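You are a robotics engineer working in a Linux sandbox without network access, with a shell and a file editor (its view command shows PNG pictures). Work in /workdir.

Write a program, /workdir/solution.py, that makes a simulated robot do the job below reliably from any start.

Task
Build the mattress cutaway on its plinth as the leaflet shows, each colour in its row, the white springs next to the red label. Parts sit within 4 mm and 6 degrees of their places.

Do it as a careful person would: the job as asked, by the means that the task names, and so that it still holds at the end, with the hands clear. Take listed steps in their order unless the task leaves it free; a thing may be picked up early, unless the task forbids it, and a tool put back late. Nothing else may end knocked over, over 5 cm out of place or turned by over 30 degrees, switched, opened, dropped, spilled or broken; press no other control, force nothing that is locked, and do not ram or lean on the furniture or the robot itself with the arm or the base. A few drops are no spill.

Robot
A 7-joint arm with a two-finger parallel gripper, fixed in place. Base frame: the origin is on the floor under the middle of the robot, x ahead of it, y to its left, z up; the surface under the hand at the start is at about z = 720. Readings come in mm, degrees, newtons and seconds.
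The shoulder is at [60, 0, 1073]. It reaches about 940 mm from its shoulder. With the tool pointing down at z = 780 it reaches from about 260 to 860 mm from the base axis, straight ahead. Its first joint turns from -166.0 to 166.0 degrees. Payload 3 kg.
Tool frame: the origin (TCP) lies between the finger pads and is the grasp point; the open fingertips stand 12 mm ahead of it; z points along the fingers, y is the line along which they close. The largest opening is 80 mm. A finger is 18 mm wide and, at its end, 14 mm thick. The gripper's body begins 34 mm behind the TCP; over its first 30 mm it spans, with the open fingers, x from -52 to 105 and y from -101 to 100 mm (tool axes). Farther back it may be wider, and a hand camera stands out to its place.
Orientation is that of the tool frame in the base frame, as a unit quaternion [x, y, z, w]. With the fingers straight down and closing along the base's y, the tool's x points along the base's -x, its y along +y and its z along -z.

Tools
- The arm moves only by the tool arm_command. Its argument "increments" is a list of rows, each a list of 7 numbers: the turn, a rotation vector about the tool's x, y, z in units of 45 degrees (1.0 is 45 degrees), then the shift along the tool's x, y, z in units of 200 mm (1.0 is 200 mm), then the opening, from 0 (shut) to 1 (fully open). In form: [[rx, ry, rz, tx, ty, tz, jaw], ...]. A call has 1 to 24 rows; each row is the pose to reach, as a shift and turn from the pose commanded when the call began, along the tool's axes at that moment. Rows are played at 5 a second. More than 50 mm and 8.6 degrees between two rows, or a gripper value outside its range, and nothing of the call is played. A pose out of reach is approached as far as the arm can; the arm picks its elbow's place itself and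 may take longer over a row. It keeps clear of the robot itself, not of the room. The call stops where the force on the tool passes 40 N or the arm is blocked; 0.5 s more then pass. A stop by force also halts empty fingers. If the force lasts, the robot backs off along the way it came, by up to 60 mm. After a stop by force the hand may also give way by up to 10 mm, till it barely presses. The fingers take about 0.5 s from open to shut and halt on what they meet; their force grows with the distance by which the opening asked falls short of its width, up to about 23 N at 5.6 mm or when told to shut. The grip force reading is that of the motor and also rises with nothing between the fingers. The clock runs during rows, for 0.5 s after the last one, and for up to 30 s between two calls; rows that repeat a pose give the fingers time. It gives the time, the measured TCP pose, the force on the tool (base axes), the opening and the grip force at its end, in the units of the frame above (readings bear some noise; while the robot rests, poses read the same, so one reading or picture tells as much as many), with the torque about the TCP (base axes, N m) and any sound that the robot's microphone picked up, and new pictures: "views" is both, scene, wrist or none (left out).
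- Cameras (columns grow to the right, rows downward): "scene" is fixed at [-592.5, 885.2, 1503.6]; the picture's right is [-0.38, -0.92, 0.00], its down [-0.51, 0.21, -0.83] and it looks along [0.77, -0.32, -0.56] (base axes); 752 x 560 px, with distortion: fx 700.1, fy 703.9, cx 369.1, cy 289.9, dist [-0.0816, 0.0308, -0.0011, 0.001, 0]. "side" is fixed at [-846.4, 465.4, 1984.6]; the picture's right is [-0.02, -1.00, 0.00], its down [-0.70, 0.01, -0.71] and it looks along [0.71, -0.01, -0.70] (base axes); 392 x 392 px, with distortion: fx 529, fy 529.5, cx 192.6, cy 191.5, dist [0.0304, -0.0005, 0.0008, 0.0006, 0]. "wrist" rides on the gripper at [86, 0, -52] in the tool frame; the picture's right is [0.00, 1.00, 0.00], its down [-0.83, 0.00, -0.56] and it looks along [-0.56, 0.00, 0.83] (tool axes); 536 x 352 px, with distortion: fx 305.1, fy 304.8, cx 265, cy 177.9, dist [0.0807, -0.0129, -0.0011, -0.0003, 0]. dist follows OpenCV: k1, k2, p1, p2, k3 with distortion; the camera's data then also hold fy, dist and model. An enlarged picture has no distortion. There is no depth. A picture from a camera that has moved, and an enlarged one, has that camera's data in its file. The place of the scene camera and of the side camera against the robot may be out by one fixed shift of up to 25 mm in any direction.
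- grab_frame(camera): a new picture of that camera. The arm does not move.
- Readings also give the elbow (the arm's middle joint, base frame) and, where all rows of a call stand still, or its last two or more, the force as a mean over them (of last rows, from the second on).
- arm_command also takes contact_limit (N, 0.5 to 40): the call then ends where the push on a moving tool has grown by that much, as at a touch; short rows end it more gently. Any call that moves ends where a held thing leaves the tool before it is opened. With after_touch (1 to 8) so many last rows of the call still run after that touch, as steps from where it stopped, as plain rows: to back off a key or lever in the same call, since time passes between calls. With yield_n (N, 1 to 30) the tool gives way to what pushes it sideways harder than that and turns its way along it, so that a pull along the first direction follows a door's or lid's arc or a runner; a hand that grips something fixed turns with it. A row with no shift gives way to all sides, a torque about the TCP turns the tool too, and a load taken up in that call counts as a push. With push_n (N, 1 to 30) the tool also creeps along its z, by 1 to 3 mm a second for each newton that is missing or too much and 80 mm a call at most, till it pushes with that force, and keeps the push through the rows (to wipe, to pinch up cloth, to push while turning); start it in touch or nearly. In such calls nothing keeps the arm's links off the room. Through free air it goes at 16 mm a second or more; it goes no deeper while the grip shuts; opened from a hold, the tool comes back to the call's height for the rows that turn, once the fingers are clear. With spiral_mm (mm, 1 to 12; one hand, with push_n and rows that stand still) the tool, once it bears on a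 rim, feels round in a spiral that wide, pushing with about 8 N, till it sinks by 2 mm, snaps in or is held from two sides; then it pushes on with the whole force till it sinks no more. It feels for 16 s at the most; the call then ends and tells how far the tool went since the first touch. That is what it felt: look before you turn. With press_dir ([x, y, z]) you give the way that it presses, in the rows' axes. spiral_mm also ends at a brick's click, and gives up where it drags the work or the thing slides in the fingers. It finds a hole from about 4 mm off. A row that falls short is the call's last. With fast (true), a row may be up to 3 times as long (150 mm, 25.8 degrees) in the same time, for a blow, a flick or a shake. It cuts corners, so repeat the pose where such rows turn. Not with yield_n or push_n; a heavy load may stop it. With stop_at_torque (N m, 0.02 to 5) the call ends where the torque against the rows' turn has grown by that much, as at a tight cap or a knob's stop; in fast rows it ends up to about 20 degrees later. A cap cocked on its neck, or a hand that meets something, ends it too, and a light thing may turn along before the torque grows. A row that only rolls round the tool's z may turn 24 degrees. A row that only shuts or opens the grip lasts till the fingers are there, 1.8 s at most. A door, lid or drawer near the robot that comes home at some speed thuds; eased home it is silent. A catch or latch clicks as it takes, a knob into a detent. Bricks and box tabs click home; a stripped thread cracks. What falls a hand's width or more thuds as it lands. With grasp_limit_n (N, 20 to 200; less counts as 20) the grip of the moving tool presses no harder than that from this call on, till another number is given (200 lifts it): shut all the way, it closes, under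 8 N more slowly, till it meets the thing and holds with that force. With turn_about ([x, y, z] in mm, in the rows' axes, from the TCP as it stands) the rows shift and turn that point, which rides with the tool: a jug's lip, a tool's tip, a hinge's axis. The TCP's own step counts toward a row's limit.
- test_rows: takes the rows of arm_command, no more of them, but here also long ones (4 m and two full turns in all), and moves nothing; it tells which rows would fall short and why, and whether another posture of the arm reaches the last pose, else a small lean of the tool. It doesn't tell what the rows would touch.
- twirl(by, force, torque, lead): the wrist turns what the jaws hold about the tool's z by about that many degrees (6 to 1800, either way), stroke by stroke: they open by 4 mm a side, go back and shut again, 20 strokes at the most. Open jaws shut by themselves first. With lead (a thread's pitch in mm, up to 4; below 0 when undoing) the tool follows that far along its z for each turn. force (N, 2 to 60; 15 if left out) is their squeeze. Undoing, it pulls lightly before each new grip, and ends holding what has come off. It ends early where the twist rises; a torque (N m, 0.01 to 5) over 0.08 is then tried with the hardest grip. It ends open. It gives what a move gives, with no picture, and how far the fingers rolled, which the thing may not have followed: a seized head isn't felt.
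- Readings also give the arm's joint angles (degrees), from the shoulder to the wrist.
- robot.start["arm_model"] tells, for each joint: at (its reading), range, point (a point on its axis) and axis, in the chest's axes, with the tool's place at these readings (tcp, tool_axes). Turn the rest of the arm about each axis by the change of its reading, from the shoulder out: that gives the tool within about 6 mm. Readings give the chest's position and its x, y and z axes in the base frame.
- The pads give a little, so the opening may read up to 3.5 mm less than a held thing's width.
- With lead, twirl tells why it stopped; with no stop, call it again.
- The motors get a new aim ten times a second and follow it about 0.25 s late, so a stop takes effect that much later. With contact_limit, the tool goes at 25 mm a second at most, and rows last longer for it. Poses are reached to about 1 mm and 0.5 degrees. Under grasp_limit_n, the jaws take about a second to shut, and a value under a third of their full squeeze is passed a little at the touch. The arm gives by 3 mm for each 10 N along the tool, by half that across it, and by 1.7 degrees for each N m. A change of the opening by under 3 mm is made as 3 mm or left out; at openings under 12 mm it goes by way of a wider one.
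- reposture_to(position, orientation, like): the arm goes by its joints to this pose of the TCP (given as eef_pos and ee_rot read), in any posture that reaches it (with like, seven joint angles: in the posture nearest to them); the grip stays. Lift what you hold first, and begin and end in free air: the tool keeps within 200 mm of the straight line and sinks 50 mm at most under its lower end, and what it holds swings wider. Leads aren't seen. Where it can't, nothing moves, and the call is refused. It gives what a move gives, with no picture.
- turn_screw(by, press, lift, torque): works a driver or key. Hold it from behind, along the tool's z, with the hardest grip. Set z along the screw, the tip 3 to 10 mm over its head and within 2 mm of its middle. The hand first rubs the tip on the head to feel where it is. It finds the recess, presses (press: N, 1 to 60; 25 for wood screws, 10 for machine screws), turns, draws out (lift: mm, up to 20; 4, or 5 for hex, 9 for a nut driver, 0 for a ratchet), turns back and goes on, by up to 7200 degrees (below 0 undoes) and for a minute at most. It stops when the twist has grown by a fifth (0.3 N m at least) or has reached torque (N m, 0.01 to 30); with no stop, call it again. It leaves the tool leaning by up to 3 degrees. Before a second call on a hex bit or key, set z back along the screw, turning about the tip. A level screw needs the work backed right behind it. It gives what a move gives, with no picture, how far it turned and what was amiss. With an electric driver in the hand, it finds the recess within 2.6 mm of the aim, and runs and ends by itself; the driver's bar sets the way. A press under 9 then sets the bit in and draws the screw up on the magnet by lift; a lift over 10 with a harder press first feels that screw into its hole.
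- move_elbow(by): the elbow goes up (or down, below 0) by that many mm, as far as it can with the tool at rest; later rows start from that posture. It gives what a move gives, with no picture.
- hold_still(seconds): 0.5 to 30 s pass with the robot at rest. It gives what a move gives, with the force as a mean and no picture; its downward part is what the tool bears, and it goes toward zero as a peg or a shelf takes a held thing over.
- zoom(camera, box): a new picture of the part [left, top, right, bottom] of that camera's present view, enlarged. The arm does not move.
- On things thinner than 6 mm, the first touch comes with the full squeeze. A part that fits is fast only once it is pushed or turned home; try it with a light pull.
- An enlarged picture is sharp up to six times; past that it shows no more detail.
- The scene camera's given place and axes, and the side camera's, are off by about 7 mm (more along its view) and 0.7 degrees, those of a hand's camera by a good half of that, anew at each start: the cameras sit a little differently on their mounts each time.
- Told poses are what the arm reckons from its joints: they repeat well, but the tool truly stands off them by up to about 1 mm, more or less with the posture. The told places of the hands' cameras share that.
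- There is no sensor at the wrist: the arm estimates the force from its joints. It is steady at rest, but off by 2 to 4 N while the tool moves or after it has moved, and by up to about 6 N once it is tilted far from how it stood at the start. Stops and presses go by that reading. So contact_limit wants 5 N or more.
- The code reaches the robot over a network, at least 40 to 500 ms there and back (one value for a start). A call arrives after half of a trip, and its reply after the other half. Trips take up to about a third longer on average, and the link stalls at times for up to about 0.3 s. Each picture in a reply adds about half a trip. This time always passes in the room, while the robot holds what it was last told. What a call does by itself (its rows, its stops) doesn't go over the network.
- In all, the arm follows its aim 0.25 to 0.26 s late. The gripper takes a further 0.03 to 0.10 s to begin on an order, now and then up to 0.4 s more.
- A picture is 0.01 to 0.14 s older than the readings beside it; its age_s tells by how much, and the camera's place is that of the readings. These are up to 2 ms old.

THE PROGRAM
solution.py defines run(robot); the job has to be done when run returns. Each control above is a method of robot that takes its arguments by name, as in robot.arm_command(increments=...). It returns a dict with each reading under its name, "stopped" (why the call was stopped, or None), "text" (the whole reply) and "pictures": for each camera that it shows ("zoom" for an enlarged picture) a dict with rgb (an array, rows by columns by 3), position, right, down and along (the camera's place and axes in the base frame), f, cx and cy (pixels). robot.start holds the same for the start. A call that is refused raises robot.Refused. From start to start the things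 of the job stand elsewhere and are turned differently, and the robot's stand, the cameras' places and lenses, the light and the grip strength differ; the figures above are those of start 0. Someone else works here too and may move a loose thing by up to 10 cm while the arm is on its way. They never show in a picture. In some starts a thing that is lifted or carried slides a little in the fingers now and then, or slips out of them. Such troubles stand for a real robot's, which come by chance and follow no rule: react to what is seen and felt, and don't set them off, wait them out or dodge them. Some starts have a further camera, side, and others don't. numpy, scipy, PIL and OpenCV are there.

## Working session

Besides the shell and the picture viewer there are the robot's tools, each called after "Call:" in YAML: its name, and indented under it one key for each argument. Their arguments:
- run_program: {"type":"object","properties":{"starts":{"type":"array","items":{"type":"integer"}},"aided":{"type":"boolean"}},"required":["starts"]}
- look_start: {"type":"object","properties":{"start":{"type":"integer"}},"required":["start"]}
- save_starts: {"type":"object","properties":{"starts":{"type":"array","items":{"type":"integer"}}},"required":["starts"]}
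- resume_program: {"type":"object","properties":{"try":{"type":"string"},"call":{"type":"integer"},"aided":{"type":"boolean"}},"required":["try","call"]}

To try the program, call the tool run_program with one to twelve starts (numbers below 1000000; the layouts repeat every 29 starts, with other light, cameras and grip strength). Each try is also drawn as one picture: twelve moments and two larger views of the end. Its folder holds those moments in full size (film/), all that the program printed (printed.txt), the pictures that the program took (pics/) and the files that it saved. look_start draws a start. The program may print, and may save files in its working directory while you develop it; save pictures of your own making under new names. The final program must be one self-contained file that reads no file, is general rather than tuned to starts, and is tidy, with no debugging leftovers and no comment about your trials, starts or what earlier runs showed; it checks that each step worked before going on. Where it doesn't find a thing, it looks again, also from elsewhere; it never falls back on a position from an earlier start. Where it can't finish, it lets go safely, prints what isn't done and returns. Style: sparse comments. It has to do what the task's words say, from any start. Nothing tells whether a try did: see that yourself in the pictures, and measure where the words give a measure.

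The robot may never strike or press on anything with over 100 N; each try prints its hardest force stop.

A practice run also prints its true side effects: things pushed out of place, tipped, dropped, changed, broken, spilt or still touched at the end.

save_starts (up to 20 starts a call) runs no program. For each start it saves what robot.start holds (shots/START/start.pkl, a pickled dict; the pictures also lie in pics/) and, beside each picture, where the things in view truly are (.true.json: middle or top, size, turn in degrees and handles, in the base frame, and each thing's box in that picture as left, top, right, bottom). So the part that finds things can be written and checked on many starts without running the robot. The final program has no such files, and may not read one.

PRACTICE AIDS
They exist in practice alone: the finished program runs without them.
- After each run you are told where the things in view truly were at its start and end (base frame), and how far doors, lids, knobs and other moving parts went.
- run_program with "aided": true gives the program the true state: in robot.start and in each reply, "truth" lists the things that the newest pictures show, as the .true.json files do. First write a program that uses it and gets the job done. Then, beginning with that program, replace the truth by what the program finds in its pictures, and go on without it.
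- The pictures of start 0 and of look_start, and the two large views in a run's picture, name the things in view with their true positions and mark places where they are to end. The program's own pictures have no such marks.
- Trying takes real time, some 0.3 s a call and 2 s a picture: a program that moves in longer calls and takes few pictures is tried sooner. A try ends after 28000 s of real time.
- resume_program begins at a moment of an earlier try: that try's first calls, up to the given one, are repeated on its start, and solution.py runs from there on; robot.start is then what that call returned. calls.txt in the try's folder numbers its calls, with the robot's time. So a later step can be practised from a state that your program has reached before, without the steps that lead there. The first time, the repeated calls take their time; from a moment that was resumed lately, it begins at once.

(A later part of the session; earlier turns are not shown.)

```bash
cd /workdir; ls -la . src dev runs; wc -l src/*.py dev/*.py
```

```text
.:
total 40
drwxr-xr-x  8 agent agent 4096 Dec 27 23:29 .
drwxr-xr-x 22 root  root  4096 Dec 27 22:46 ..
drwxr-xr-x  2 agent agent 4096 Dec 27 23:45 dev
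drwxr-xr-x  2 agent agent 4096 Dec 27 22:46 pics
drwxr-xr-x 13 agent agent 4096 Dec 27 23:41 runs
drwxr-xr-x 74 agent agent 4096 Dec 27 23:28 shots
-rw-r--r--  1 agent agent 4777 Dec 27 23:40 solution.py
drwxr-xr-x  2 agent agent 4096 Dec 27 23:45 src
drwxr-xr-x  3 agent agent 4096 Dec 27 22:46 start0

dev:
total 4964
drwxr-xr-x 2 agent agent   4096 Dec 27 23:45 .
drwxr-xr-x 8 agent agent   4096 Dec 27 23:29 ..
-rw-r--r-- 1 agent agent 399966 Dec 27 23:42 a.jpg
-rw-r--r-- 1 agent agent 275471 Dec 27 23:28 a.png
-rw-r--r-- 1 agent agent 151493 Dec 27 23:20 b.jpg
-rw-r--r-- 1 agent agent   3288 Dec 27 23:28 col.py
-rw-r--r-- 1 agent agent   1257 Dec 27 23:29 core.py
-rw-r--r-- 1 agent agent   1212 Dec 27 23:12 e1.py
-rw-r--r-- 1 agent agent    594 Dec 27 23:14 e2.py
-rw-r--r-- 1 agent agent   2543 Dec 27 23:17 e3.py
-rw-r--r-- 1 agent agent   1889 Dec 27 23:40 e4.py
-rw-r--r-- 1 agent agent    835 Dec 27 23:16 geo.py
-rw-r--r-- 1 agent agent   2888 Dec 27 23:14 lib0.py
-rw-r--r-- 1 agent agent 778795 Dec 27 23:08 m0.jpg
-rw-r--r-- 1 agent agent 778403 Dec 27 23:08 m12.jpg
-rw-r--r-- 1 agent agent 807906 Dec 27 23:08 m18.jpg
-rw-r--r-- 1 agent agent 741068 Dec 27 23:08 m24.jpg
-rw-r--r-- 1 agent agent 290204 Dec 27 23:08 m30.jpg
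-rw-r--r-- 1 agent agent 768193 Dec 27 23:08 m6.jpg
-rw-r--r-- 1 agent agent    692 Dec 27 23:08 mont.py
-rw-r--r-- 1 agent agent    531 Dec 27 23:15 show.py
-rw-r--r-- 1 agent agent   1140 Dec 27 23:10 stats.py
-rw-r--r-- 1 agent agent   1755 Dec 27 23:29 t1.py
-rw-r--r-- 1 agent agent   1412 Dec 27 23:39 t2.py
-rw-r--r-- 1 agent agent   1322 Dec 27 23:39 t3.py
-rw-r--r-- 1 agent agent    851 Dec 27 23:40 t4.py
-rw-r--r-- 1 agent agent   1142 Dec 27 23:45 t5.py

runs:
total 52
drwxr-xr-x 13 agent agent 4096 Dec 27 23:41 .
drwxr-xr-x  8 agent agent 4096 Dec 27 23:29 ..
drwxr-xr-x  4 agent agent 4096 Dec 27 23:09 003_start2
drwxr-xr-x  4 agent agent 4096 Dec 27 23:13 004_start0
drwxr-xr-x  4 agent agent 4096 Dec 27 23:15 005_start0
drwxr-xr-x  4 agent agent 4096 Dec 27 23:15 005_start1
drwxr-xr-x  4 agent agent 4096 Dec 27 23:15 005_start10
drwxr-xr-x  4 agent agent 4096 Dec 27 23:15 005_start16
drwxr-xr-x  4 agent agent 4096 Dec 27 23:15 005_start3
drwxr-xr-x  4 agent agent 4096 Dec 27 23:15 005_start9
drwxr-xr-x  4 agent agent 4096 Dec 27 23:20 006_start2
drwxr-xr-x  4 agent agent 4096 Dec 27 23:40 009_start3
drwxr-xr-x  4 agent agent 4096 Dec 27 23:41 010_start3

src:
total 36
drwxr-xr-x 2 agent agent  4096 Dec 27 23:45 .
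drwxr-xr-x 8 agent agent  4096 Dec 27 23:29 ..
-rw-r--r-- 1 agent agent  5800 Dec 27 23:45 a_geom.py
-rw-r--r-- 1 agent agent 10101 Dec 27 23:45 b_vision.py
-rw-r--r-- 1 agent agent  7836 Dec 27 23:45 c_scene.py
  157 src/a_geom.py
  191 src/b_vision.py
  151 src/c_scene.py
   54 dev/col.py
   24 dev/core.py
   18 dev/e1.py
   11 dev/e2.py
   35 dev/e3.py
   25 dev/e4.py
   15 dev/geo.py
   49 dev/lib0.py
   10 dev/mont.py
    8 dev/show.py
   24 dev/stats.py
   20 dev/t1.py
   17 dev/t2.py
   19 dev/t3.py
   12 dev/t4.py
   13 dev/t5.py
  853 total
```

```bash
cd /workdir; cat src/a_geom.py src/b_vision.py
```

```text
"""Builds the mattress cutaway: rails, spring rows, foam strips, quilted panel. Units: mm, radians."""
import cv2
import numpy as np
from scipy.optimize import least_squares
from scipy.spatial.transform import Rotation

rad, deg, norm = np.radians, np.degrees, np.linalg.norm
UP = np.array([0.0, 0.0, 1.0])
TABLE = 720.0
FLOOR = TABLE + 22.0
DECK = FLOOR + 85.0
PITCH = 54.0
SHOULDER = np.array([60.0, 0.0, 1073.0])
CAMERA = np.array([86.0, 0.0, -52.0])
SPRINGS = ("green", "blue", "white")
STRIPS = ("teal", "cream", "pink")


# ---------------------------------------------------------------- geometry

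def unit(angle):
    return np.array([np.cos(angle), np.sin(angle), 0.0])


def turn(rotvec):
    return Rotation.from_rotvec(rotvec).as_matrix()


def wrap(angle, period=2 * np.pi):
    return (angle + period / 2) % period - period / 2


def heading(v):
    return np.arctan2(v[1], v[0])


def angle_between(A, B):
    return np.arccos(np.clip((np.trace(A.T @ B) - 1) / 2, -1, 1))


class Pose:
    def __init__(self, p=(0, 0, 0), R=np.eye(3)):
        self.p, self.R = np.array(p, float), np.array(R, float)

    def __call__(self, points):
        return np.asarray(points) @ self.R.T + self.p

    def __mul__(self, other):
        return Pose(self(other.p), self.R @ other.R)

    def __add__(self, shift):
        return Pose(self.p + shift, self.R)

    def local(self, points):
        return (np.asarray(points) - self.p) @ self.R

    def inverse(self):
        return Pose(-self.p @ self.R, self.R.T)

    def nudged(self, step):
        return Pose(self.p + step[:3], turn(step[3:]) @ self.R)

    def at_height(self, z):
        return Pose([*self.p[:2], z], self.R)

    @property
    def yaw(self):
        return heading(self.R[:, 0])


def level(x, y, z, yaw=0.0):
    return Pose((x, y, z), turn(UP * yaw))


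class Solid:
    """A box or an upright cylinder, with points along its edges and the normals of the faces that meet there."""

    def __init__(self, half, colour=None, at=Pose(), round_=False, rim=1.0):
        self.half, self.colour, self.at, self.round = np.array(half, float), colour, at, round_
        x, y, z = self.half
        if round_:
            ring = np.array([unit(a) * x for a in np.arange(36) * np.pi / 18])
        else:
            ring = np.array([[x, y, 0], [-x, y, 0], [-x, -y, 0], [x, -y, 0]])
        sides = np.roll(ring, -1, 0) - ring
        out = np.cross(sides, UP) / norm(sides, axis=1)[:, None]
        rows = []
        for i, corner in enumerate(ring):
            n = int(np.ceil(norm(sides[i]) / 5))
            for k in (np.arange(n) + 0.5) / n:
                for s in (1, -1):
                    rows.append([(corner + sides[i] * k) * rim + UP * s * z, sides[i] / norm(sides[i]), out[i], UP * s])
            n = int(2 * z / 5)
            for k in (np.arange(n) + 0.5) / max(n, 1):
                rows.append([corner + UP * z * (2 * k - 1), UP, out[i], out[i - 1]])
        self.points, self.along, self.face_a, self.face_b = np.array(rows).transpose(1, 0, 2)

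    def outline(self, eye):
        """Points, directions and outward normals of the silhouette seen from eye, in the owner's frame."""
        ray = self.at.local(eye) - self.points
        keep = ((ray * self.face_a).sum(1) > 0) != ((ray * self.face_b).sum(1) > 0)
        out = np.cross(ray[keep], self.along[keep])
        out *= np.sign((out * self.points[keep]).sum(1))[:, None] / norm(out, axis=1)[:, None]
        return self.at(self.points[keep]), self.along[keep] @ self.at.R.T, out @ self.at.R.T

    def distance(self, points):
        q = self.at.local(points)
        if self.round:
            d = np.stack([np.hypot(q[..., 0], q[..., 1]), np.abs(q[..., 2])], -1) - self.half[1:]
        else:
            d = np.abs(q) - self.half
        return norm(np.maximum(d, 0), axis=-1) + np.minimum(d.max(-1), 0)

    def hides(self, points, eye, pad):
        start = self.at.local(points)
        ray = self.at.local(eye) - start + 1e-9
        half = self.half + pad
        a, b = (-half - start) / ray, (half - start) / ray
        enter, leave = np.maximum(np.minimum(a, b).max(1), 0), np.maximum(a, b).min(1)
        hit = leave > enter
        if self.round:
            t = -(start[:, :2] * ray[:, :2]).sum(1) / (ray[:, :2] ** 2).sum(1)
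            t = np.minimum(np.maximum(t, enter), leave)
            hit &= norm(start[:, :2] + t[:, None] * ray[:, :2], axis=1) < half[0]
        return hit


SLOPE = turn([rad(60.0), 0, 0])
# The first solid is the body; those with a colour are what the camera looks for.
SHAPES = {
    "rail": [Solid((78, 12, 42.5), "yellow", rim=0.99)],
    "panel": [Solid((107, 53, 7.5)), Solid((105, 51, 0.5), "white", Pose((0, 0, 6))),
              Solid((16, 3, 11), "dark", Pose((0, 0, 18.5)))],
    "plinth": [Solid((124.7, 95.8, 8), "wood"), Solid((114.2, 84.9, 8), "grey", Pose((0, 0, 16)))],
    "leaflet": [Solid((210, 95, 1), None, Pose((0, 95, 0))),
                Solid((210, 149, 1), "paper", Pose(SLOPE @ [0, 149, 1], SLOPE))],
    **{c: [Solid((23.2, 23.2, 42.5), c, round_=True, rim=0.915)] for c in SPRINGS},
    **{c: [Solid((107, 26, 11), c, rim=0.995)] for c in STRIPS},
}
STOCK = {"rail": 2, "green": 3, "blue": 3, "white": 3, "teal": 1, "cream": 1, "pink": 1, "panel": 1}


class Thing:
    def __init__(self, kind, pose):
        self.kind, self.pose, self.solids = kind, pose, SHAPES[kind]
        self.half = self.solids[0].half
        self.colour = next(s.colour for s in self.solids if s.colour)

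    def moved(self, pose):
        return Thing(self.kind, pose)

    def distance(self, points):
        q = self.pose.local(points)
        return np.min([s.distance(q) for s in self.solids], 0)

    def skin(self):
        return self.pose(np.vstack([s.at(s.points) for s in self.solids]))


# ---------------------------------------------------------------- vision

def step(x):
    return np.clip(0.5 + x / 2, 0, 1)


def sample(image, uv):
    flat = np.ascontiguousarray(uv, np.float32).reshape(-1, 1, 2)
    parts = [cv2.remap(image, flat[i:i + 30000], None, cv2.INTER_LINEAR, borderMode=cv2.BORDER_REPLICATE)
             for i in range(0, len(flat), 30000)]
    return np.concatenate(parts).reshape(uv.shape[:-1] + image.shape[2:])


class Optics:
    """What is learned about the wrist camera: its shift, turn and scale on the mount, and its colour balance."""

    def __init__(self):
        self.mount = np.zeros(7)
        self.gain = np.ones(3)
        self.table_lightness = 50.0

    def balance(self, pictures):
        """Takes the blue bench top as the reference colour."""
        rgb = np.vstack([cv2.blur(p["rgb"], (5, 5))[:260:3, ::3].reshape(-1, 3) for p in pictures]) + 1.0
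        blueness = np.log(rgb[:, 2] / rgb[:, 0])
        top = np.percentile(blueness, 88)
        table = np.median(rgb[np.abs(blueness - top + 0.04) < 0.08], 0)
        self.gain = np.array([100, 118, 142]) / table * table[1] / 118
        self.table_lightness = table[1] / 118 * 49


class View:
    def __init__(self, picture, tool, opening, optics):
        self.picture, self.tool, self.opening, self.optics = picture, tool, opening, optics
        axes = np.array([picture["right"], picture["down"], picture["along"]]).T
        self.told = Pose(picture["position"], Rotation.from_matrix(axes).as_matrix())
        rgb = np.minimum(picture["rgb"] * optics.gain / 255, min(optics.gain.min(), 1.0)).astype(np.float32)
        self.lab = cv2.GaussianBlur(cv2.cvtColor(rgb, cv2.COLOR_RGB2Lab), (0, 0), 0.8)
        self.size = np.array(rgb.shape[1::-1])
        self.fingers = [Solid((11, 20, 30), at=Pose((0, s * (opening / 2 + 18.5), -17))) for s in (1, -1)]
        self.masks = {}

    def camera(self, mount=None):
        mount = self.optics.mount if mount is None else mount
        return self.told * Pose(mount[:3], turn(mount[3:6]))

    def project(self, points, mount=None):
        mount = self.optics.mount if mount is None else mount
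        q, c = self.camera(mount).local(points) * [1, 1, 1 - mount[6]], self.picture
        depth = np.maximum(q[..., 2], 1e-3)
        x, y = np.clip(q[..., 0] / depth, -1.5, 1.5), np.clip(q[..., 1] / depth, -1.5, 1.5)
        k1, k2, p1, p2, k3 = c.get("dist", np.zeros(5))
        r = x * x + y * y
        g = 1 + r * (k1 + r * (k2 + r * k3))
        x, y = x * g + 2 * p1 * x * y + p2 * (r + 2 * x * x), y * g + 2 * p2 * x * y + p1 * (r + 2 * y * y)
        return np.stack([c["f"] * x + c["cx"], c.get("fy", c["f"]) * y + c["cy"]], -1)

    def shows(self, points, things=(), pad=1.5):
        uv, eye = self.project(points), self.camera().p
        seen = ((uv > 4) & (uv < self.size - 5)).all(1)
        for frame, solids in [(self.tool, self.fingers)] + [(t.pose, t.solids) for t in things]:
            for solid in solids:
                seen &= ~solid.hides(frame.local(points), frame.local(eye), pad)
        return seen

    def glance(self, colour, points):
        """A colour's strength at these points, and which of them lie in the picture and clear of the fingers."""
        uv = self.project(points)
        left, right = self.project(self.tool([[10, s * (self.opening / 2 - 2), 14] for s in (-1, 1)]))
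        clear = (uv[..., 1] < left[1] - 3) | ((uv[..., 0] > left[0]) & (uv[..., 0] < right[0]))
        return sample(self.mask(colour), uv), clear & ((uv > 1) & (uv < self.size - 2)).all(-1)

    def mask(self, colour):
        """How much each pixel looks like a colour, 0 to 1."""
        if colour not in self.masks:
            L, a, b = cv2.split(self.lab)
            bright = L / self.optics.table_lightness
            neutral = lambda: step((7 - np.abs(a)) / 2) * step((8 - b) / 3) * step((b + 6 + 0.05 * L) / 2.5)
            rule = {
                "green": lambda: step((-a - 7 - 0.17 * L) / 3) * step((b - 2) / 3) * step((35 - b) / 4),
                "blue": lambda: step((-b - 14.5 - 0.14 * L) / 3) * step((a + 12) / 3),
                "white": lambda: neutral() * step((bright - 1.0) / 0.35),
                "paper": lambda: step((8 - np.abs(a)) / 2) * step((14 - np.abs(b - 4)) / 3) * step((bright - 1.15) / 0.2),
                "bench": lambda: (step((-b - 3 - 0.08 * L) / 2) * step((6 - np.abs(a + 1)) / 2)
                                  * (1 - self.mask("blue"))),
                "grey": lambda: neutral() * step((1.65 - bright) / 0.2),
                "yellow": lambda: step((b - 2 * np.maximum(a, 0) - 13 - 0.2 * L) / 4),
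                "teal": lambda: step((-a - 5 - 0.1 * L) / 3) * step((-b - 0.5) / 3),
                "pink": lambda: step((a - 7) / 2.5) * step((11 - b) / 4),
                "cream": lambda: (step((b - 4) / 3) * step((30 - b) / 4) * step((5 - a) / 2) * step((a + 10) / 2)
                                  * step((bright - 0.85) / 0.4)),
                "wood": lambda: step((a - 1.5) / 2) * step((b - 6) / 4),
                "red": lambda: step((a - 19) / 5) * step((b - 5) / 4),
                "dark": lambda: step((1.1 - bright) / 0.3),
            }[colour]
            self.masks[colour] = rule().astype(np.float32)
        return self.masks[colour]


class Edges:
    """Where a view shows the outline of a thing, searched within reach (mm) of where its pose puts it."""

    def __init__(self, view, thing, others, reach):
        self.view, self.expected = view, 0
        eye, found = view.camera().p, []
        for solid in thing.solids:
            if solid.colour is None:
                continue
            points, along, out = solid.outline(thing.pose.local(eye))
            seen = view.shows(thing.pose(points), others)
            for other in thing.solids:
                if other is not solid and other.colour:
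                    seen &= ~other.hides(points + out, thing.pose.local(eye), -0.5)
            if seen.any():
                self.expected += seen.sum()
                found.append(self.search(thing.pose, points[seen], along[seen], out[seen], solid.colour, reach))
        empty = [np.zeros((0, 3)), np.zeros((0, 2)), np.zeros((0, 2)), np.zeros(0)]
        self.points, self.normals, self.pixels, self.scale = [np.concatenate(x) for x in zip(empty, *found)]

    def search(self, pose, points, along, out, colour, reach):
        view = self.view
        uv = view.project(pose(points))
        tangent = view.project(pose(points + along)) - uv
        tangent /= norm(tangent, axis=1)[:, None] + 1e-9
        normal = tangent[:, ::-1] * [1, -1]
        scale = ((view.project(pose(points + out)) - uv) * normal).sum(1)
        normal, scale = normal * np.sign(scale)[:, None], np.abs(scale) + 1e-6
        span = np.maximum(reach * scale, 2.0)
        t = np.arange(-np.ceil(span.max()) - 4, np.ceil(span.max()) + 4.1, 0.5)
        line = uv[:, None] + t[:, None] * normal[:, None]
        lab = sum(sample(view.lab, line + k * tangent[:, None]) for k in (-1.5, 0, 1.5)) / 3 * [0.7, 1, 1]
        mask = sample(view.mask(colour), line)
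        slope = norm(lab[:, 8:-4] - lab[:, 4:-8], axis=2)
        inside, outside = np.maximum(mask[:, :-12], mask[:, 2:-10]), mask[:, 12:]
        t = t[6:-6]
        merit = np.sqrt(slope) * inside * (1 - 0.7 * outside) * (1 - 0.4 * (t / span[:, None]) ** 2)
        merit[np.abs(t) > span[:, None]] = 0
        rows, best = np.arange(len(uv)), merit.argmax(1)
        good = merit[rows, best] > 0.5
        for _ in range(3):
            best = np.clip(best, 1, len(t) - 2)
            best += np.argmax([slope[rows, best + k] for k in (-1, 0, 1)], 0) - 1
        best = np.clip(best, 1, len(t) - 2)
        left, mid, right = (slope[rows, best + k] for k in (-1, 0, 1))
        good &= (mid >= left) & (mid >= right) & (mid > 2.5)
        offset = t[best] + 0.25 * (right - left) / np.maximum(2 * mid - left - right, 1e-6)
        return points[good], normal[good], (uv + offset[:, None] * normal)[good], scale[good]

    def errors(self, pose, mount=None):
        """Distances (mm) from the outline at this pose out to the edges that were found."""
        return ((self.pixels - self.view.project(pose(self.points), mount)) * self.normals).sum(1) / self.scale


FLAT = np.eye(6)[[0, 1, 5]] * [1, 1, 1, 0.01, 0.01, 0.01]
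FREE = np.eye(6) * [1, 1, 1, 0.01, 0.01, 0.01]


def fit(thing, views, others, reaches=(8, 4, 2), freedom=FLAT):
    """Fits a thing's outline. Gives its pose, the share of the outline that agrees, and how many points do."""
    pose = thing.pose
    for reach in reaches:
        edges = [Edges(v, thing.moved(pose), others, reach) for v in views]
        if sum(len(e.points) for e in edges) < 8:
            return pose, 0.0, 0

        def errors(x):
            return np.concatenate([e.errors(pose.nudged(x @ freedom)) for e in edges] + [x * 0.1])

        x = least_squares(errors, np.zeros(len(freedom)), loss="cauchy", f_scale=0.2 + reach / 5, max_nfev=15).x
        pose = pose.nudged(x @ freedom)
    agree = sum((np.abs(e.errors(pose)) < 1.2 + 0.7 / e.scale).sum() for e in edges)
    return pose, agree / sum(e.expected for e in edges), agree


def calibrate(plinth, views, others):
    """Fits the camera's mount together with the plinth, seen from several sides."""
    optics, spread = views[0].optics, np.array([5, 5, 8, 0.01, 0.01, 0.01, 0.008])
    for reach in (14, 8, 5, 3, 2):
        edges = [Edges(v, plinth, others, reach) for v in views]
        soft = 0.2 + reach / 6

        def errors(x):
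            pose, mount = plinth.pose.nudged(x[:3] @ FLAT), x[3:] * spread
            e = np.concatenate([e.errors(pose, mount) * np.minimum(e.scale, 1) for e in edges])
            return np.r_[np.sign(e) * soft * np.sqrt(np.log1p((e / soft) ** 2)), x[3:]]

        x = least_squares(errors, np.r_[0, 0, 0, optics.mount / spread], max_nfev=20).x
        plinth.pose, optics.mount = plinth.pose.nudged(x[:3] @ FLAT), x[3:] * spread
    return min((np.abs(e.errors(plinth.pose) * e.scale) < 1.5).sum() / max(e.expected, 1) for e in edges)
```

```bash
cd /workdir; cat src/c_scene.py; cat dev/core.py dev/show.py dev/t5.py
```

```text
# ---------------------------------------------------------------- the scene

def strength(views, colour, points):
    """Mean strength of a colour at these points over the views that show them, and the number of those."""
    glances = [v.glance(colour, points) for v in views]
    count = sum(seen.astype(int) for _, seen in glances)
    return sum(value * seen for value, seen in glances) / np.maximum(count, 1), count


def grid(centre, half, spacing):
    xs, ys = (np.arange(-h, h + 1, spacing) for h in half)
    return np.stack(np.meshgrid(xs, ys, [0.0]), -1)[:, :, 0] + centre


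def contour(kind, rest):
    """Points round a resting thing: places, outward normals, and the heights of their lower and upper edges."""
    if kind == "leaflet":
        foot = [[x, 0, 0] for x in np.linspace(-195, 195, 12)]
        sides = [[s * 210, 0, 0] + SLOPE[:, 1] * k for s in (1, -1) for k in np.linspace(20, 200, 6)]
        points = np.array(foot + sides)
        return points, np.repeat([[0, -1, 0], [1, 0, 0], [-1, 0, 0]], [12, 6, 6], 0), 0.0, 0.0
    x, y, z = np.abs(rest) @ SHAPES[kind][0].half
    if kind in SPRINGS and rest[2, 2] > 0.9:
        normals = np.array([unit(a) for a in np.arange(16) * np.pi / 8])
        return normals * (x - 1), normals, -z, z
    along, across = np.linspace(-0.85, 0.85, 7), np.linspace(-0.6, 0.6, 4)
    points = [[k * x, s * y, 0] for s in (1, -1) for k in along] + [[s * x, k * y, 0] for s in (1, -1) for k in across]
    normals = np.repeat([[0, 1, 0], [0, -1, 0], [1, 0, 0], [-1, 0, 0]], [7, 7, 4, 4], 0)
    z = z / 2 if kind in SPRINGS else z
    return np.array(points), normals, z if kind == "panel" else -z, z


def scan(kind, views, spots, rest, yaws, colours, band=6.0):
    """Rates each spot and yaw by colour inside the outline and none outside; gives distinct poses, best first."""
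    points, normals, low, high = contour(kind, rest)
    scores = np.zeros((len(yaws), len(spots)))
    for i, yaw in enumerate(yaws):
        R = turn(UP * yaw)
        rim, out = spots[:, None] + points @ R.T, normals @ R.T
        total, count = 0.0, 0.0
        for view in views:
            facing = ((view.camera().p - rim) * out).sum(-1) > 0
            edge = rim + np.where(facing, low, high)[..., None] * UP
            inner, outer = ([view.glance(c, edge + s * band * out) for c in colours] for s in (-1, 1))
            seen = inner[0][1] & outer[0][1]
            contrast = np.max([v for v, _ in inner], 0) - 0.8 * np.max([v for v, _ in outer], 0)
            total, count = total + (contrast * seen).sum(1), count + seen.sum(1)
        scores[i] = total / np.maximum(count + 2, 0.8 * len(points))
    best, poses = scores.max(0), []
    while len(poses) < 8 and best.max() > 0.3:
        k = best.argmax()
        poses.append((best[k], Pose(spots[k], turn(UP * yaws[scores[:, k].argmax()]) @ rest)))
        best[norm(spots - spots[k], axis=1) < 30] = 0
    return poses


class Scene:
    def __init__(self):
        self.bench, self.bench_half = None, None
        self.plinth, self.leaflet, self.parts = None, None, []

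    def others(self, *without):
        return [t for t in [self.plinth, self.leaflet] + self.parts if t is not None and t not in without]

    def from_wall(self, points):
        return self.bench_half[1] - self.bench.local(points)[..., 1]

    def from_edge(self, points):
        return (self.bench_half - np.abs(self.bench.local(points)[..., :2])).min(-1)

    def spots(self, z, spacing):
        points = self.bench(grid(0, self.bench_half + 130, spacing).reshape(-1, 3))
        points[:, 2] = z
        return points[self.from_wall(points) > -20]

    def find_bench(self, views):
        points = grid(np.array([0, 0, TABLE]), (1250, 1250), 6)
        blue = (strength(views, "bench", points)[0] > 0.6).astype(np.uint8)
        count, labels, stats, _ = cv2.connectedComponentsWithStats(cv2.morphologyEx(blue, cv2.MORPH_OPEN, np.ones((4, 4))))
        if count < 2:
            return False
        areas = stats[:, cv2.CC_STAT_AREA] * (np.arange(count) > 0)
        chosen = labels == areas.argmax()
        for label in np.flatnonzero(areas > 120):
            if np.ptp(points[labels == label], axis=0)[:2].min() > 70:
                chosen |= labels == label
        corners = cv2.boxPoints(cv2.minAreaRect(points[chosen][:, :2].astype(np.float32))).astype(float)
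        centre, (short, long) = corners.mean(0), sorted(np.diff(corners[:3], axis=0), key=norm)
        self.bench = level(*centre, TABLE, heading(short * np.sign(short @ centre)) - np.pi / 2)
        self.bench_half = np.array([norm(long), norm(short)]) / 2 + 3
        return True

    def find_leaflet(self, views):
        spots = self.spots(TABLE + 1, 12)
        behind = spots + self.bench.R @ SLOPE[:, 1] * 12
        spots = spots[(strength(views, "paper", behind)[0] > 0.4) & (self.from_wall(spots) > 100)]
        yaws = self.bench.yaw + rad(np.arange(-45, 46, 5))
        for _, pose in scan("leaflet", views, spots, np.eye(3), yaws, ["paper"], 11)[:3] if len(spots) else []:
            pose, share, _ = fit(Thing("leaflet", pose), views, [], (14, 7, 4))
            if share > 0.25:
                self.leaflet = Thing("leaflet", pose)
                return True
        return False

    def find_plinth(self, views, spots, others):
        yaws = rad(np.arange(0, 180, 4))
        for _, pose in scan("plinth", views, spots, np.eye(3), yaws, ["wood", "grey"])[:3] if len(spots) else []:
            pose, share, count = fit(Thing("plinth", pose), views, others, (10, 5, 3))
            if share > 0.45 and count > 60:
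                return pose
        return None

    def face_label(self, views):
        """Turns the plinth's frame so that the red label lies on its -y side; tells if the label was plain to see."""
        red = []
        for side in (-1, 1):
            ledge = self.plinth.pose([[x, side * y, 8] for x in np.linspace(-90, 90, 19) for y in (90, 93.5)])
            red.append(max(v.glance("red", ledge)[0] @ v.shows(ledge + UP, [self.plinth], 0) for v in views))
        if red[1] > red[0]:
            self.plinth.pose = self.plinth.pose * level(0, 0, 0, np.pi)
        return max(red) > 6 + 2 * min(red)

    def candidates(self, kind, views, rest, base):
        """Things of a kind that the views show resting this way on a surface at height base."""
        probe = Thing(kind, Pose())
        spots = self.spots(base + np.abs(rest[2]) @ probe.half, 5 if kind in SPRINGS else 7)
        spots = spots[strength(views, probe.colour, spots + [0, 0, 1])[0] > (0.25 if kind == "panel" else 0.45)]
        for thing in self.others():
            spots = spots[thing.distance(spots) > 5]
        if self.leaflet:
            spots = spots[self.leaflet.solids[0].distance(self.leaflet.pose.local(spots) * [1, 1, 0]) > 0]
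        yaws = [0.0] if kind in SPRINGS and rest[2, 2] > 0.9 else rad(np.arange(0, 180, 6))
        found = []
        for score, pose in scan(kind, views, spots, rest, yaws, [probe.colour])[:STOCK[kind] + 2] if len(spots) else []:
            pose, share, count = fit(probe.moved(pose), views, self.others(), (9, 5, 3))
            if count > 15:
                found.append((score + share, probe.moved(pose)))
        return found

    def find_parts(self, views):
        """Adds the parts that the views show and the scene lacks."""
        found = [c for kind in STOCK if self.lacks(kind) for c in self.candidates(kind, views, np.eye(3), TABLE)]
        for merit, thing in sorted(found, key=lambda c: -c[0]):
            if merit > 0.95 and self.lacks(thing.kind) and all(t.distance(thing.skin()).min() > -5 for t in self.others()):
                thing.merit = merit
                self.parts.append(thing)

    def lacks(self, kind):
        return STOCK[kind] - sum(p.kind == kind for p in self.parts)
import sys,glob,json; sys.path.insert(0,'/workdir/dev')
from show import *
for f in sorted(glob.glob('/workdir/src/[a-y]_*.py')): exec(compile(open(f).read(),f,'exec'))
np.set_printoptions(precision=2,suppress=True,linewidth=200)
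KINDS=['plinth']+['white']*3+['blue']*3+['green']*3+['rail']*2+['pink','cream','teal','panel']
def true_things(T):
    out=[]
    for k,t in zip(KINDS,T):
        out.append(Thing(k,level(*t['centre'][:2],t['foot_top_z'][0]+SHAPES[k][0].half[2],rad(t['yaw']+(90 if k=='rail' else 0)))))
    return out
def full(s):
    for c in('side','scene'):
        T=json.load(open(f'/workdir/shots/{s}/pics/000_{c}.true.json'))['things']
        if len(T)==16: return true_things(T)
def mkview(d,o): return View(d,Pose(*d['tool']),d['width'],o)
def draw(v,things,k=2,edges=True):
    im=cv2.resize(v.picture['rgb'][...,::-1],None,fx=k,fy=k,interpolation=cv2.INTER_CUBIC).copy()
    for t in things:
        for s in t.solids:
            P=t.pose(s.outline(t.pose.local(v.camera().p))[0])
            if not len(P): continue
            ok=v.shows(P,[o for o in things if o is not t])
            for u in v.project(P[ok]): cv2.circle(im,tuple(np.round((u+.5)*k-.5).astype(int)),1,(0,0,255) if s.colour else (255,0,255),-1)
    return im
import pickle,cv2,numpy as np,sys
def grid(ims,n,path,scale=1):
    ims=[cv2.resize(i,None,fx=scale,fy=scale,interpolation=cv2.INTER_CUBIC) if scale!=1 else i for i in ims]
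    h=max(i.shape[0] for i in ims); w=max(i.shape[1] for i in ims)
    ims=[cv2.copyMakeBorder(i,0,h-i.shape[0],0,w-i.shape[1],0) for i in ims]
    while len(ims)%n: ims.append(np.zeros_like(ims[0]))
    cv2.imwrite(path,np.vstack([np.hstack(ims[i:i+n]) for i in range(0,len(ims),n)]))
def log(r): return pickle.load(open(f'/workdir/runs/{r}/log.pkl','rb'))
from core import *
import time
ims=[]
for s in (0,1,3,9,10,16):
    L=log(f'005_start{s}'); o=Optics(); o.balance([d for d in L if d['name']=='s']); V=[mkview(d,o) for d in L]; T=full(s); S=Scene(); t0=time.time()
    S.find_bench(V[:3]); t1=time.time(); ok=S.find_leaflet(V[:3]); t2=time.time()
    sp=S.spots(728,8); sp=sp[strength(V[:3],'grey',sp+UP*14)[0]>.5]; sp=sp[S.from_edge(sp)>50]
    S.plinth=Thing('plinth',S.find_plinth(V[:3],sp,S.others())); t3=time.time(); lab=S.face_label(V)
    q=calibrate(S.plinth,V[1:2]+V[3:],S.others(S.plinth)); t4=time.time(); S.find_parts(V[:3]); t5=time.time()
    print(s,'bench',S.bench_half,'%.1f'%deg(S.bench.yaw),ok,'leaf',S.bench.local(S.leaflet.pose.p),'%.1f'%deg(wrap(S.leaflet.pose.yaw-S.bench.yaw)),lab,'pl',S.plinth.pose.p-T[0].pose.p,'%.1f'%deg(wrap(S.plinth.pose.yaw-T[0].pose.yaw)),'times',np.diff([t0,t1,t2,t3,t4,t5]))
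    print('  ',' '.join('%s %.1f|%.2f'%(p.kind[:2],min(norm(p.pose.p-t.pose.p) for t in T if t.kind==p.kind),p.merit) for p in S.parts),len(S.parts))
    if s in(3,10): ims+=[draw(v,S.others()) for v in V[:3]]
grid_=__import__('show').grid; grid_(ims,3,'a.jpg',.55)
```

```bash
cd /workdir; cat dev/lib0.py dev/e4.py dev/e3.py
```

```text
import numpy as np, cv2, pickle
from scipy.spatial.transform import Rotation as Rot
UP=np.array([0,0,1.]); rad=np.radians; deg=np.degrees
def unit(a): return np.array([np.cos(a),np.sin(a),0.])
def frame(yaw,lean=(0,0,0)):
    x=unit(yaw); R=np.c_[x,np.cross(-UP,x),-UP]
    return Rot.from_rotvec(np.cross(lean,UP)).as_matrix()@R
def polar(p): return np.hypot(p[0]-60,p[1]),np.arctan2(p[1],p[0]-60)
def split(p,R):
    r,az=polar(p); z=R[:,2]; h=np.hypot(*z[:2]); lean=np.r_[z[:2],0]/max(h,1e-9)*np.arctan2(h,-z[2])
    x=Rot.from_rotvec(np.cross(lean,UP)).as_matrix().T@R[:,0]
    spin=(np.arctan2(x[1],x[0])-az-np.pi+rad(135))%(2*np.pi)-rad(135)
    return np.array([r,az,p[2],spin,lean@unit(az),lean@unit(az+np.pi/2)])
def join(v):
    r,az,z,spin,a,b=v
    return np.array([60,0,z])+r*unit(az),frame(az+np.pi+spin,a*unit(az)+b*unit(az+np.pi/2))
class Arm:
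    def __init__(s,robot):
        s.r=robot; s.take(robot.start); s.p,s.R=s.pos.copy(),s.rot.copy(); s.jaw=80.; s.log=[]
    def take(s,r):
        s.last=r; s.pos=np.array(r['eef_pos'],float); s.rot=Rot.from_quat(r['ee_rot']).as_matrix(); s.q=np.array(r['joint angles']); s.width=r['width']
    def row(s,p,R,jaw):
        return [*(Rot.from_matrix(s.R.T@R).as_rotvec()/(np.pi/4)),*(s.R.T@(p-s.p)/200),jaw/80]
    def play(s,poses,**kw):
        for i in range(0,len(poses),24):
            ch=poses[i:i+24]; k=dict(kw)
            if i+24<len(poses): k.pop('views',None)
            r=s.r.arm_command(increments=[[float(v) for v in s.row(*x)] for x in ch],**k); s.take(r)
            s.p,s.R,s.jaw=ch[-1]
            if r['stopped']:
                print('STOP',r['stopped']); s.p,s.R=s.pos.copy(),s.rot.copy(); break
        return r
    def path(s,p,R,jaw,step=45):
        a,b=split(s.p,s.R),split(p,R); straight=np.linalg.norm(p[:2]-s.p[:2])<120
        for n in range(1,400):
            P=[join(a+(b-a)*k/n) for k in range(n+1)]
            if straight: P=[(s.p+(p-s.p)*k/n,x[1]) for k,x in enumerate(P)]
            if all(np.linalg.norm(u[0]-v[0])<=step and np.trace(u[1].T@v[1])>1+2*np.cos(rad(8.3)) for u,v in zip(P,P[1:])): break
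        return [(*x,jaw) for x in P[1:]]
    def move(s,p,R=None,jaw=None,step=45,hold=1,say=True,**kw):
        p=np.array(p,float); R=s.R if R is None else R; jaw=s.jaw if jaw is None else jaw
        P=s.path(p,R,jaw,step); r=s.play(P+[P[-1]]*hold,**kw)
        if say: print('t%.1f'%r['time_s'],'z%.1f'%s.pos[2],'err',np.round(s.pos-p,1),'rot %.2f'%np.degrees(Rot.from_matrix(s.rot.T@R).magnitude()),'q',np.round(s.q).astype(int),'F',r['ft_force'],'w',r['width'],r['finger_force'])
        return r
    def shot(s,name,pic,**kw):
        d=dict(pic); d['tool']=(s.pos.copy(),s.rot.copy()); d['width']=s.width; d['name']=name; d['truth']=s.last.get('truth'); d.update(kw); s.log.append(d)
    def save(s):
        pickle.dump(s.log,open('log.pkl','wb'))
CAM=np.array([86,0,-52.])
def run(robot):
    a=Arm(robot); T=robot.start['truth']
    pn=[t for t in T if 'panel' in t['name']][0]; c=np.array(pn['centre']); y=rad(pn['yaw'])
    def zoomat(cam,P,w=110):
        pic=robot.start['pictures'][cam]; d=P-pic['position']; k=pic['f']/(d@pic['along']); u=pic['cx']+k*(d@pic['right']); v=pic['cy']+k*(d@pic['down']); w=w*k
        z=robot.zoom(camera=cam,box=[max(0,int(u-w*1.33)),max(0,int(v-w)),min(752,int(u+w*1.33)),min(560,int(v+w))]); a.shot('hand',z['pictures']['zoom'])
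    cam=robot.start['pictures']['scene']['position']
    p=np.array([420,-50,1010.]); d=p-cam; hd=np.arctan2(d[1],d[0])
    for yaw,jaw in((hd+np.pi/2,40),(hd+np.pi,20)):
        a.move(p,frame(yaw),jaw=jaw,hold=2); zoomat('scene',a.pos+UP*50,130)
    zoomat('scene',a.pos+UP*10,55)
    a.move(np.r_[c[:2],1000],frame(y+np.pi),jaw=80)
    for yy in(y+np.pi,y+np.pi/2):
        r=a.move(np.r_[c[:2],860]+unit(yy)*30,frame(yy),views='wrist',hold=2); a.shot('panel',r['pictures']['wrist'])
    # closed-loop settling test
    R=frame(y+np.pi); p=np.r_[c[:2],800]; a.move(p,R,hold=2)
    for i in range(3):
        e=p-a.pos; ew=Rot.from_matrix(R@a.rot.T); a.move(a.p+e,ew.as_matrix()@a.R,hold=0,say=False); print('settle',np.round(a.pos-p,2),'%.2f'%deg(Rot.from_matrix(R@a.rot.T).magnitude()))
    a.move(np.r_[c[:2],765],R,jaw=30); a.move(np.r_[c[:2],750],R,step=8)
    for w in(12,9,6,3,0): a.move(a.p,jaw=w,hold=0)
    r=a.move(np.r_[c[:2],800],views='wrist'); a.shot('panel',r['pictures']['wrist'])
    a.move(np.r_[c[:2],745],step=4,contact_limit=6); a.move(a.p,jaw=30); a.move(a.p+UP*60)
    p=np.r_[c[:2],750]+unit(y+np.pi/2)*35; a.move(p+UP*40,jaw=0); a.move(p-UP*20,step=2,contact_limit=5,hold=0); a.move(p+UP*60)
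    p=np.array([520,-5,745.]); p=np.r_[c[:2],745]+unit(y+np.pi/2)*75; a.move(p+UP*60); a.move(p); a.move(p-UP*20,step=2,contact_limit=5,hold=0); a.move(p+UP*60)
    a.save()
def run(robot):
    a=Arm(robot); T=robot.start['truth']
    def tr(name,near):
        r=robot.grab_frame(camera='scene'); L=[t for t in r['truth'] if name in t['name']]
        return min(L,key=lambda t:np.linalg.norm(np.array(t['centre'][:2])-near[:2]))
    pl=[t for t in T if 'plinth' in t['name']][0]; c=np.array(pl['centre']); py=rad(pl['yaw']); ex,ey=unit(py),unit(py+np.pi/2)
    def at(x,y,z): return np.r_[c[:2],z]+x*ex+y*ey
    def best(p,yaw): return min((yaw,yaw+np.pi),key=lambda y:abs(split(p,frame(y))[3]-rad(20)))
    def rel(t):
        d=np.array(t['centre'])-c; return np.round([d@ex,d@ey,t['centre'][2]],1),t['yaw']-pl['yaw'],t['tilt'],t['foot_top_z']
    def pick(p,R,op,name):
        a.move(np.r_[a.p[:2],930],say=False); a.move(np.r_[p[:2],930],R,jaw=op,say=False); r=a.move(p+UP*80,say=False,views='wrist'); a.shot('pre',r['pictures']['wrist'])
        a.move(p,step=25,say=False); r=a.move(p,jaw=0,hold=2); print(name,'gripped')
        r=a.move(np.r_[p[:2],930],views='wrist'); a.shot('held',r['pictures']['wrist'])
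    def put(p,R,op,name,touch=True):
        a.move(np.r_[p[:2],930],R,say=False); r=a.move(p+UP*25,step=25,views='wrist'); a.shot('over',r['pictures']['wrist'])
        if touch: r=a.move(p-UP*6,step=3,contact_limit=6,hold=0)
        else: r=a.move(p,step=8)
        a.move(a.p,jaw=op,hold=2); a.move(a.p-a.R[:,2]*30,step=10,say=False); r=a.move(np.r_[a.p[:2],930],views='wrist',say=False); a.shot('after',r['pictures']['wrist'])
        print(name,'->',rel(tr(name,p)))
    for t,x in zip([t for t in T if 'rail' in t['name']],(-96,96)):
        p=np.r_[t['centre'][:2],795.]; pick(p,frame(best(p,rad(t['yaw']+90))),50,'rail')
        q=at(x,0,813); put(q,frame(best(q,py+np.pi/2)),34,'rail')
    S=[t for t in T if 'spring' in t['name']]
    for i,(t,x,y,tilt) in enumerate([(S[8],-54,54,0),(S[7],0,54,0),(S[3],-54,0,11),(S[5],0,0,11)]):
        p=np.r_[t['centre'][:2],797.]; pick(p,frame(polar(p)[1]+np.pi),70,'spring')
        R=frame(best(c,py),ey*rad(tilt)); q=at(x,y,738+23.5*np.sin(rad(tilt)))-R[:,2]*77
        if i==2:
            a.move(at(0,0,930),R)
        put(q,R,52,'spring')
    r=a.move(at(0,0,930),frame(rad(90)),jaw=30)
    for cam in('scene','side'):
        pic=robot.grab_frame(camera=cam)['pictures'][cam]; d=a.pos-pic['position']; u=pic['cx']+pic['f']*(d@pic['right'])/(d@pic['along']); v=pic['cy']+pic['f']*(d@pic['down'])/(d@pic['along'])
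        z=robot.zoom(camera=cam,box=[int(u-70),int(v-75),int(u+70),int(v+30)]); a.shot('hand',z['pictures']['zoom'])
    a.save()
```

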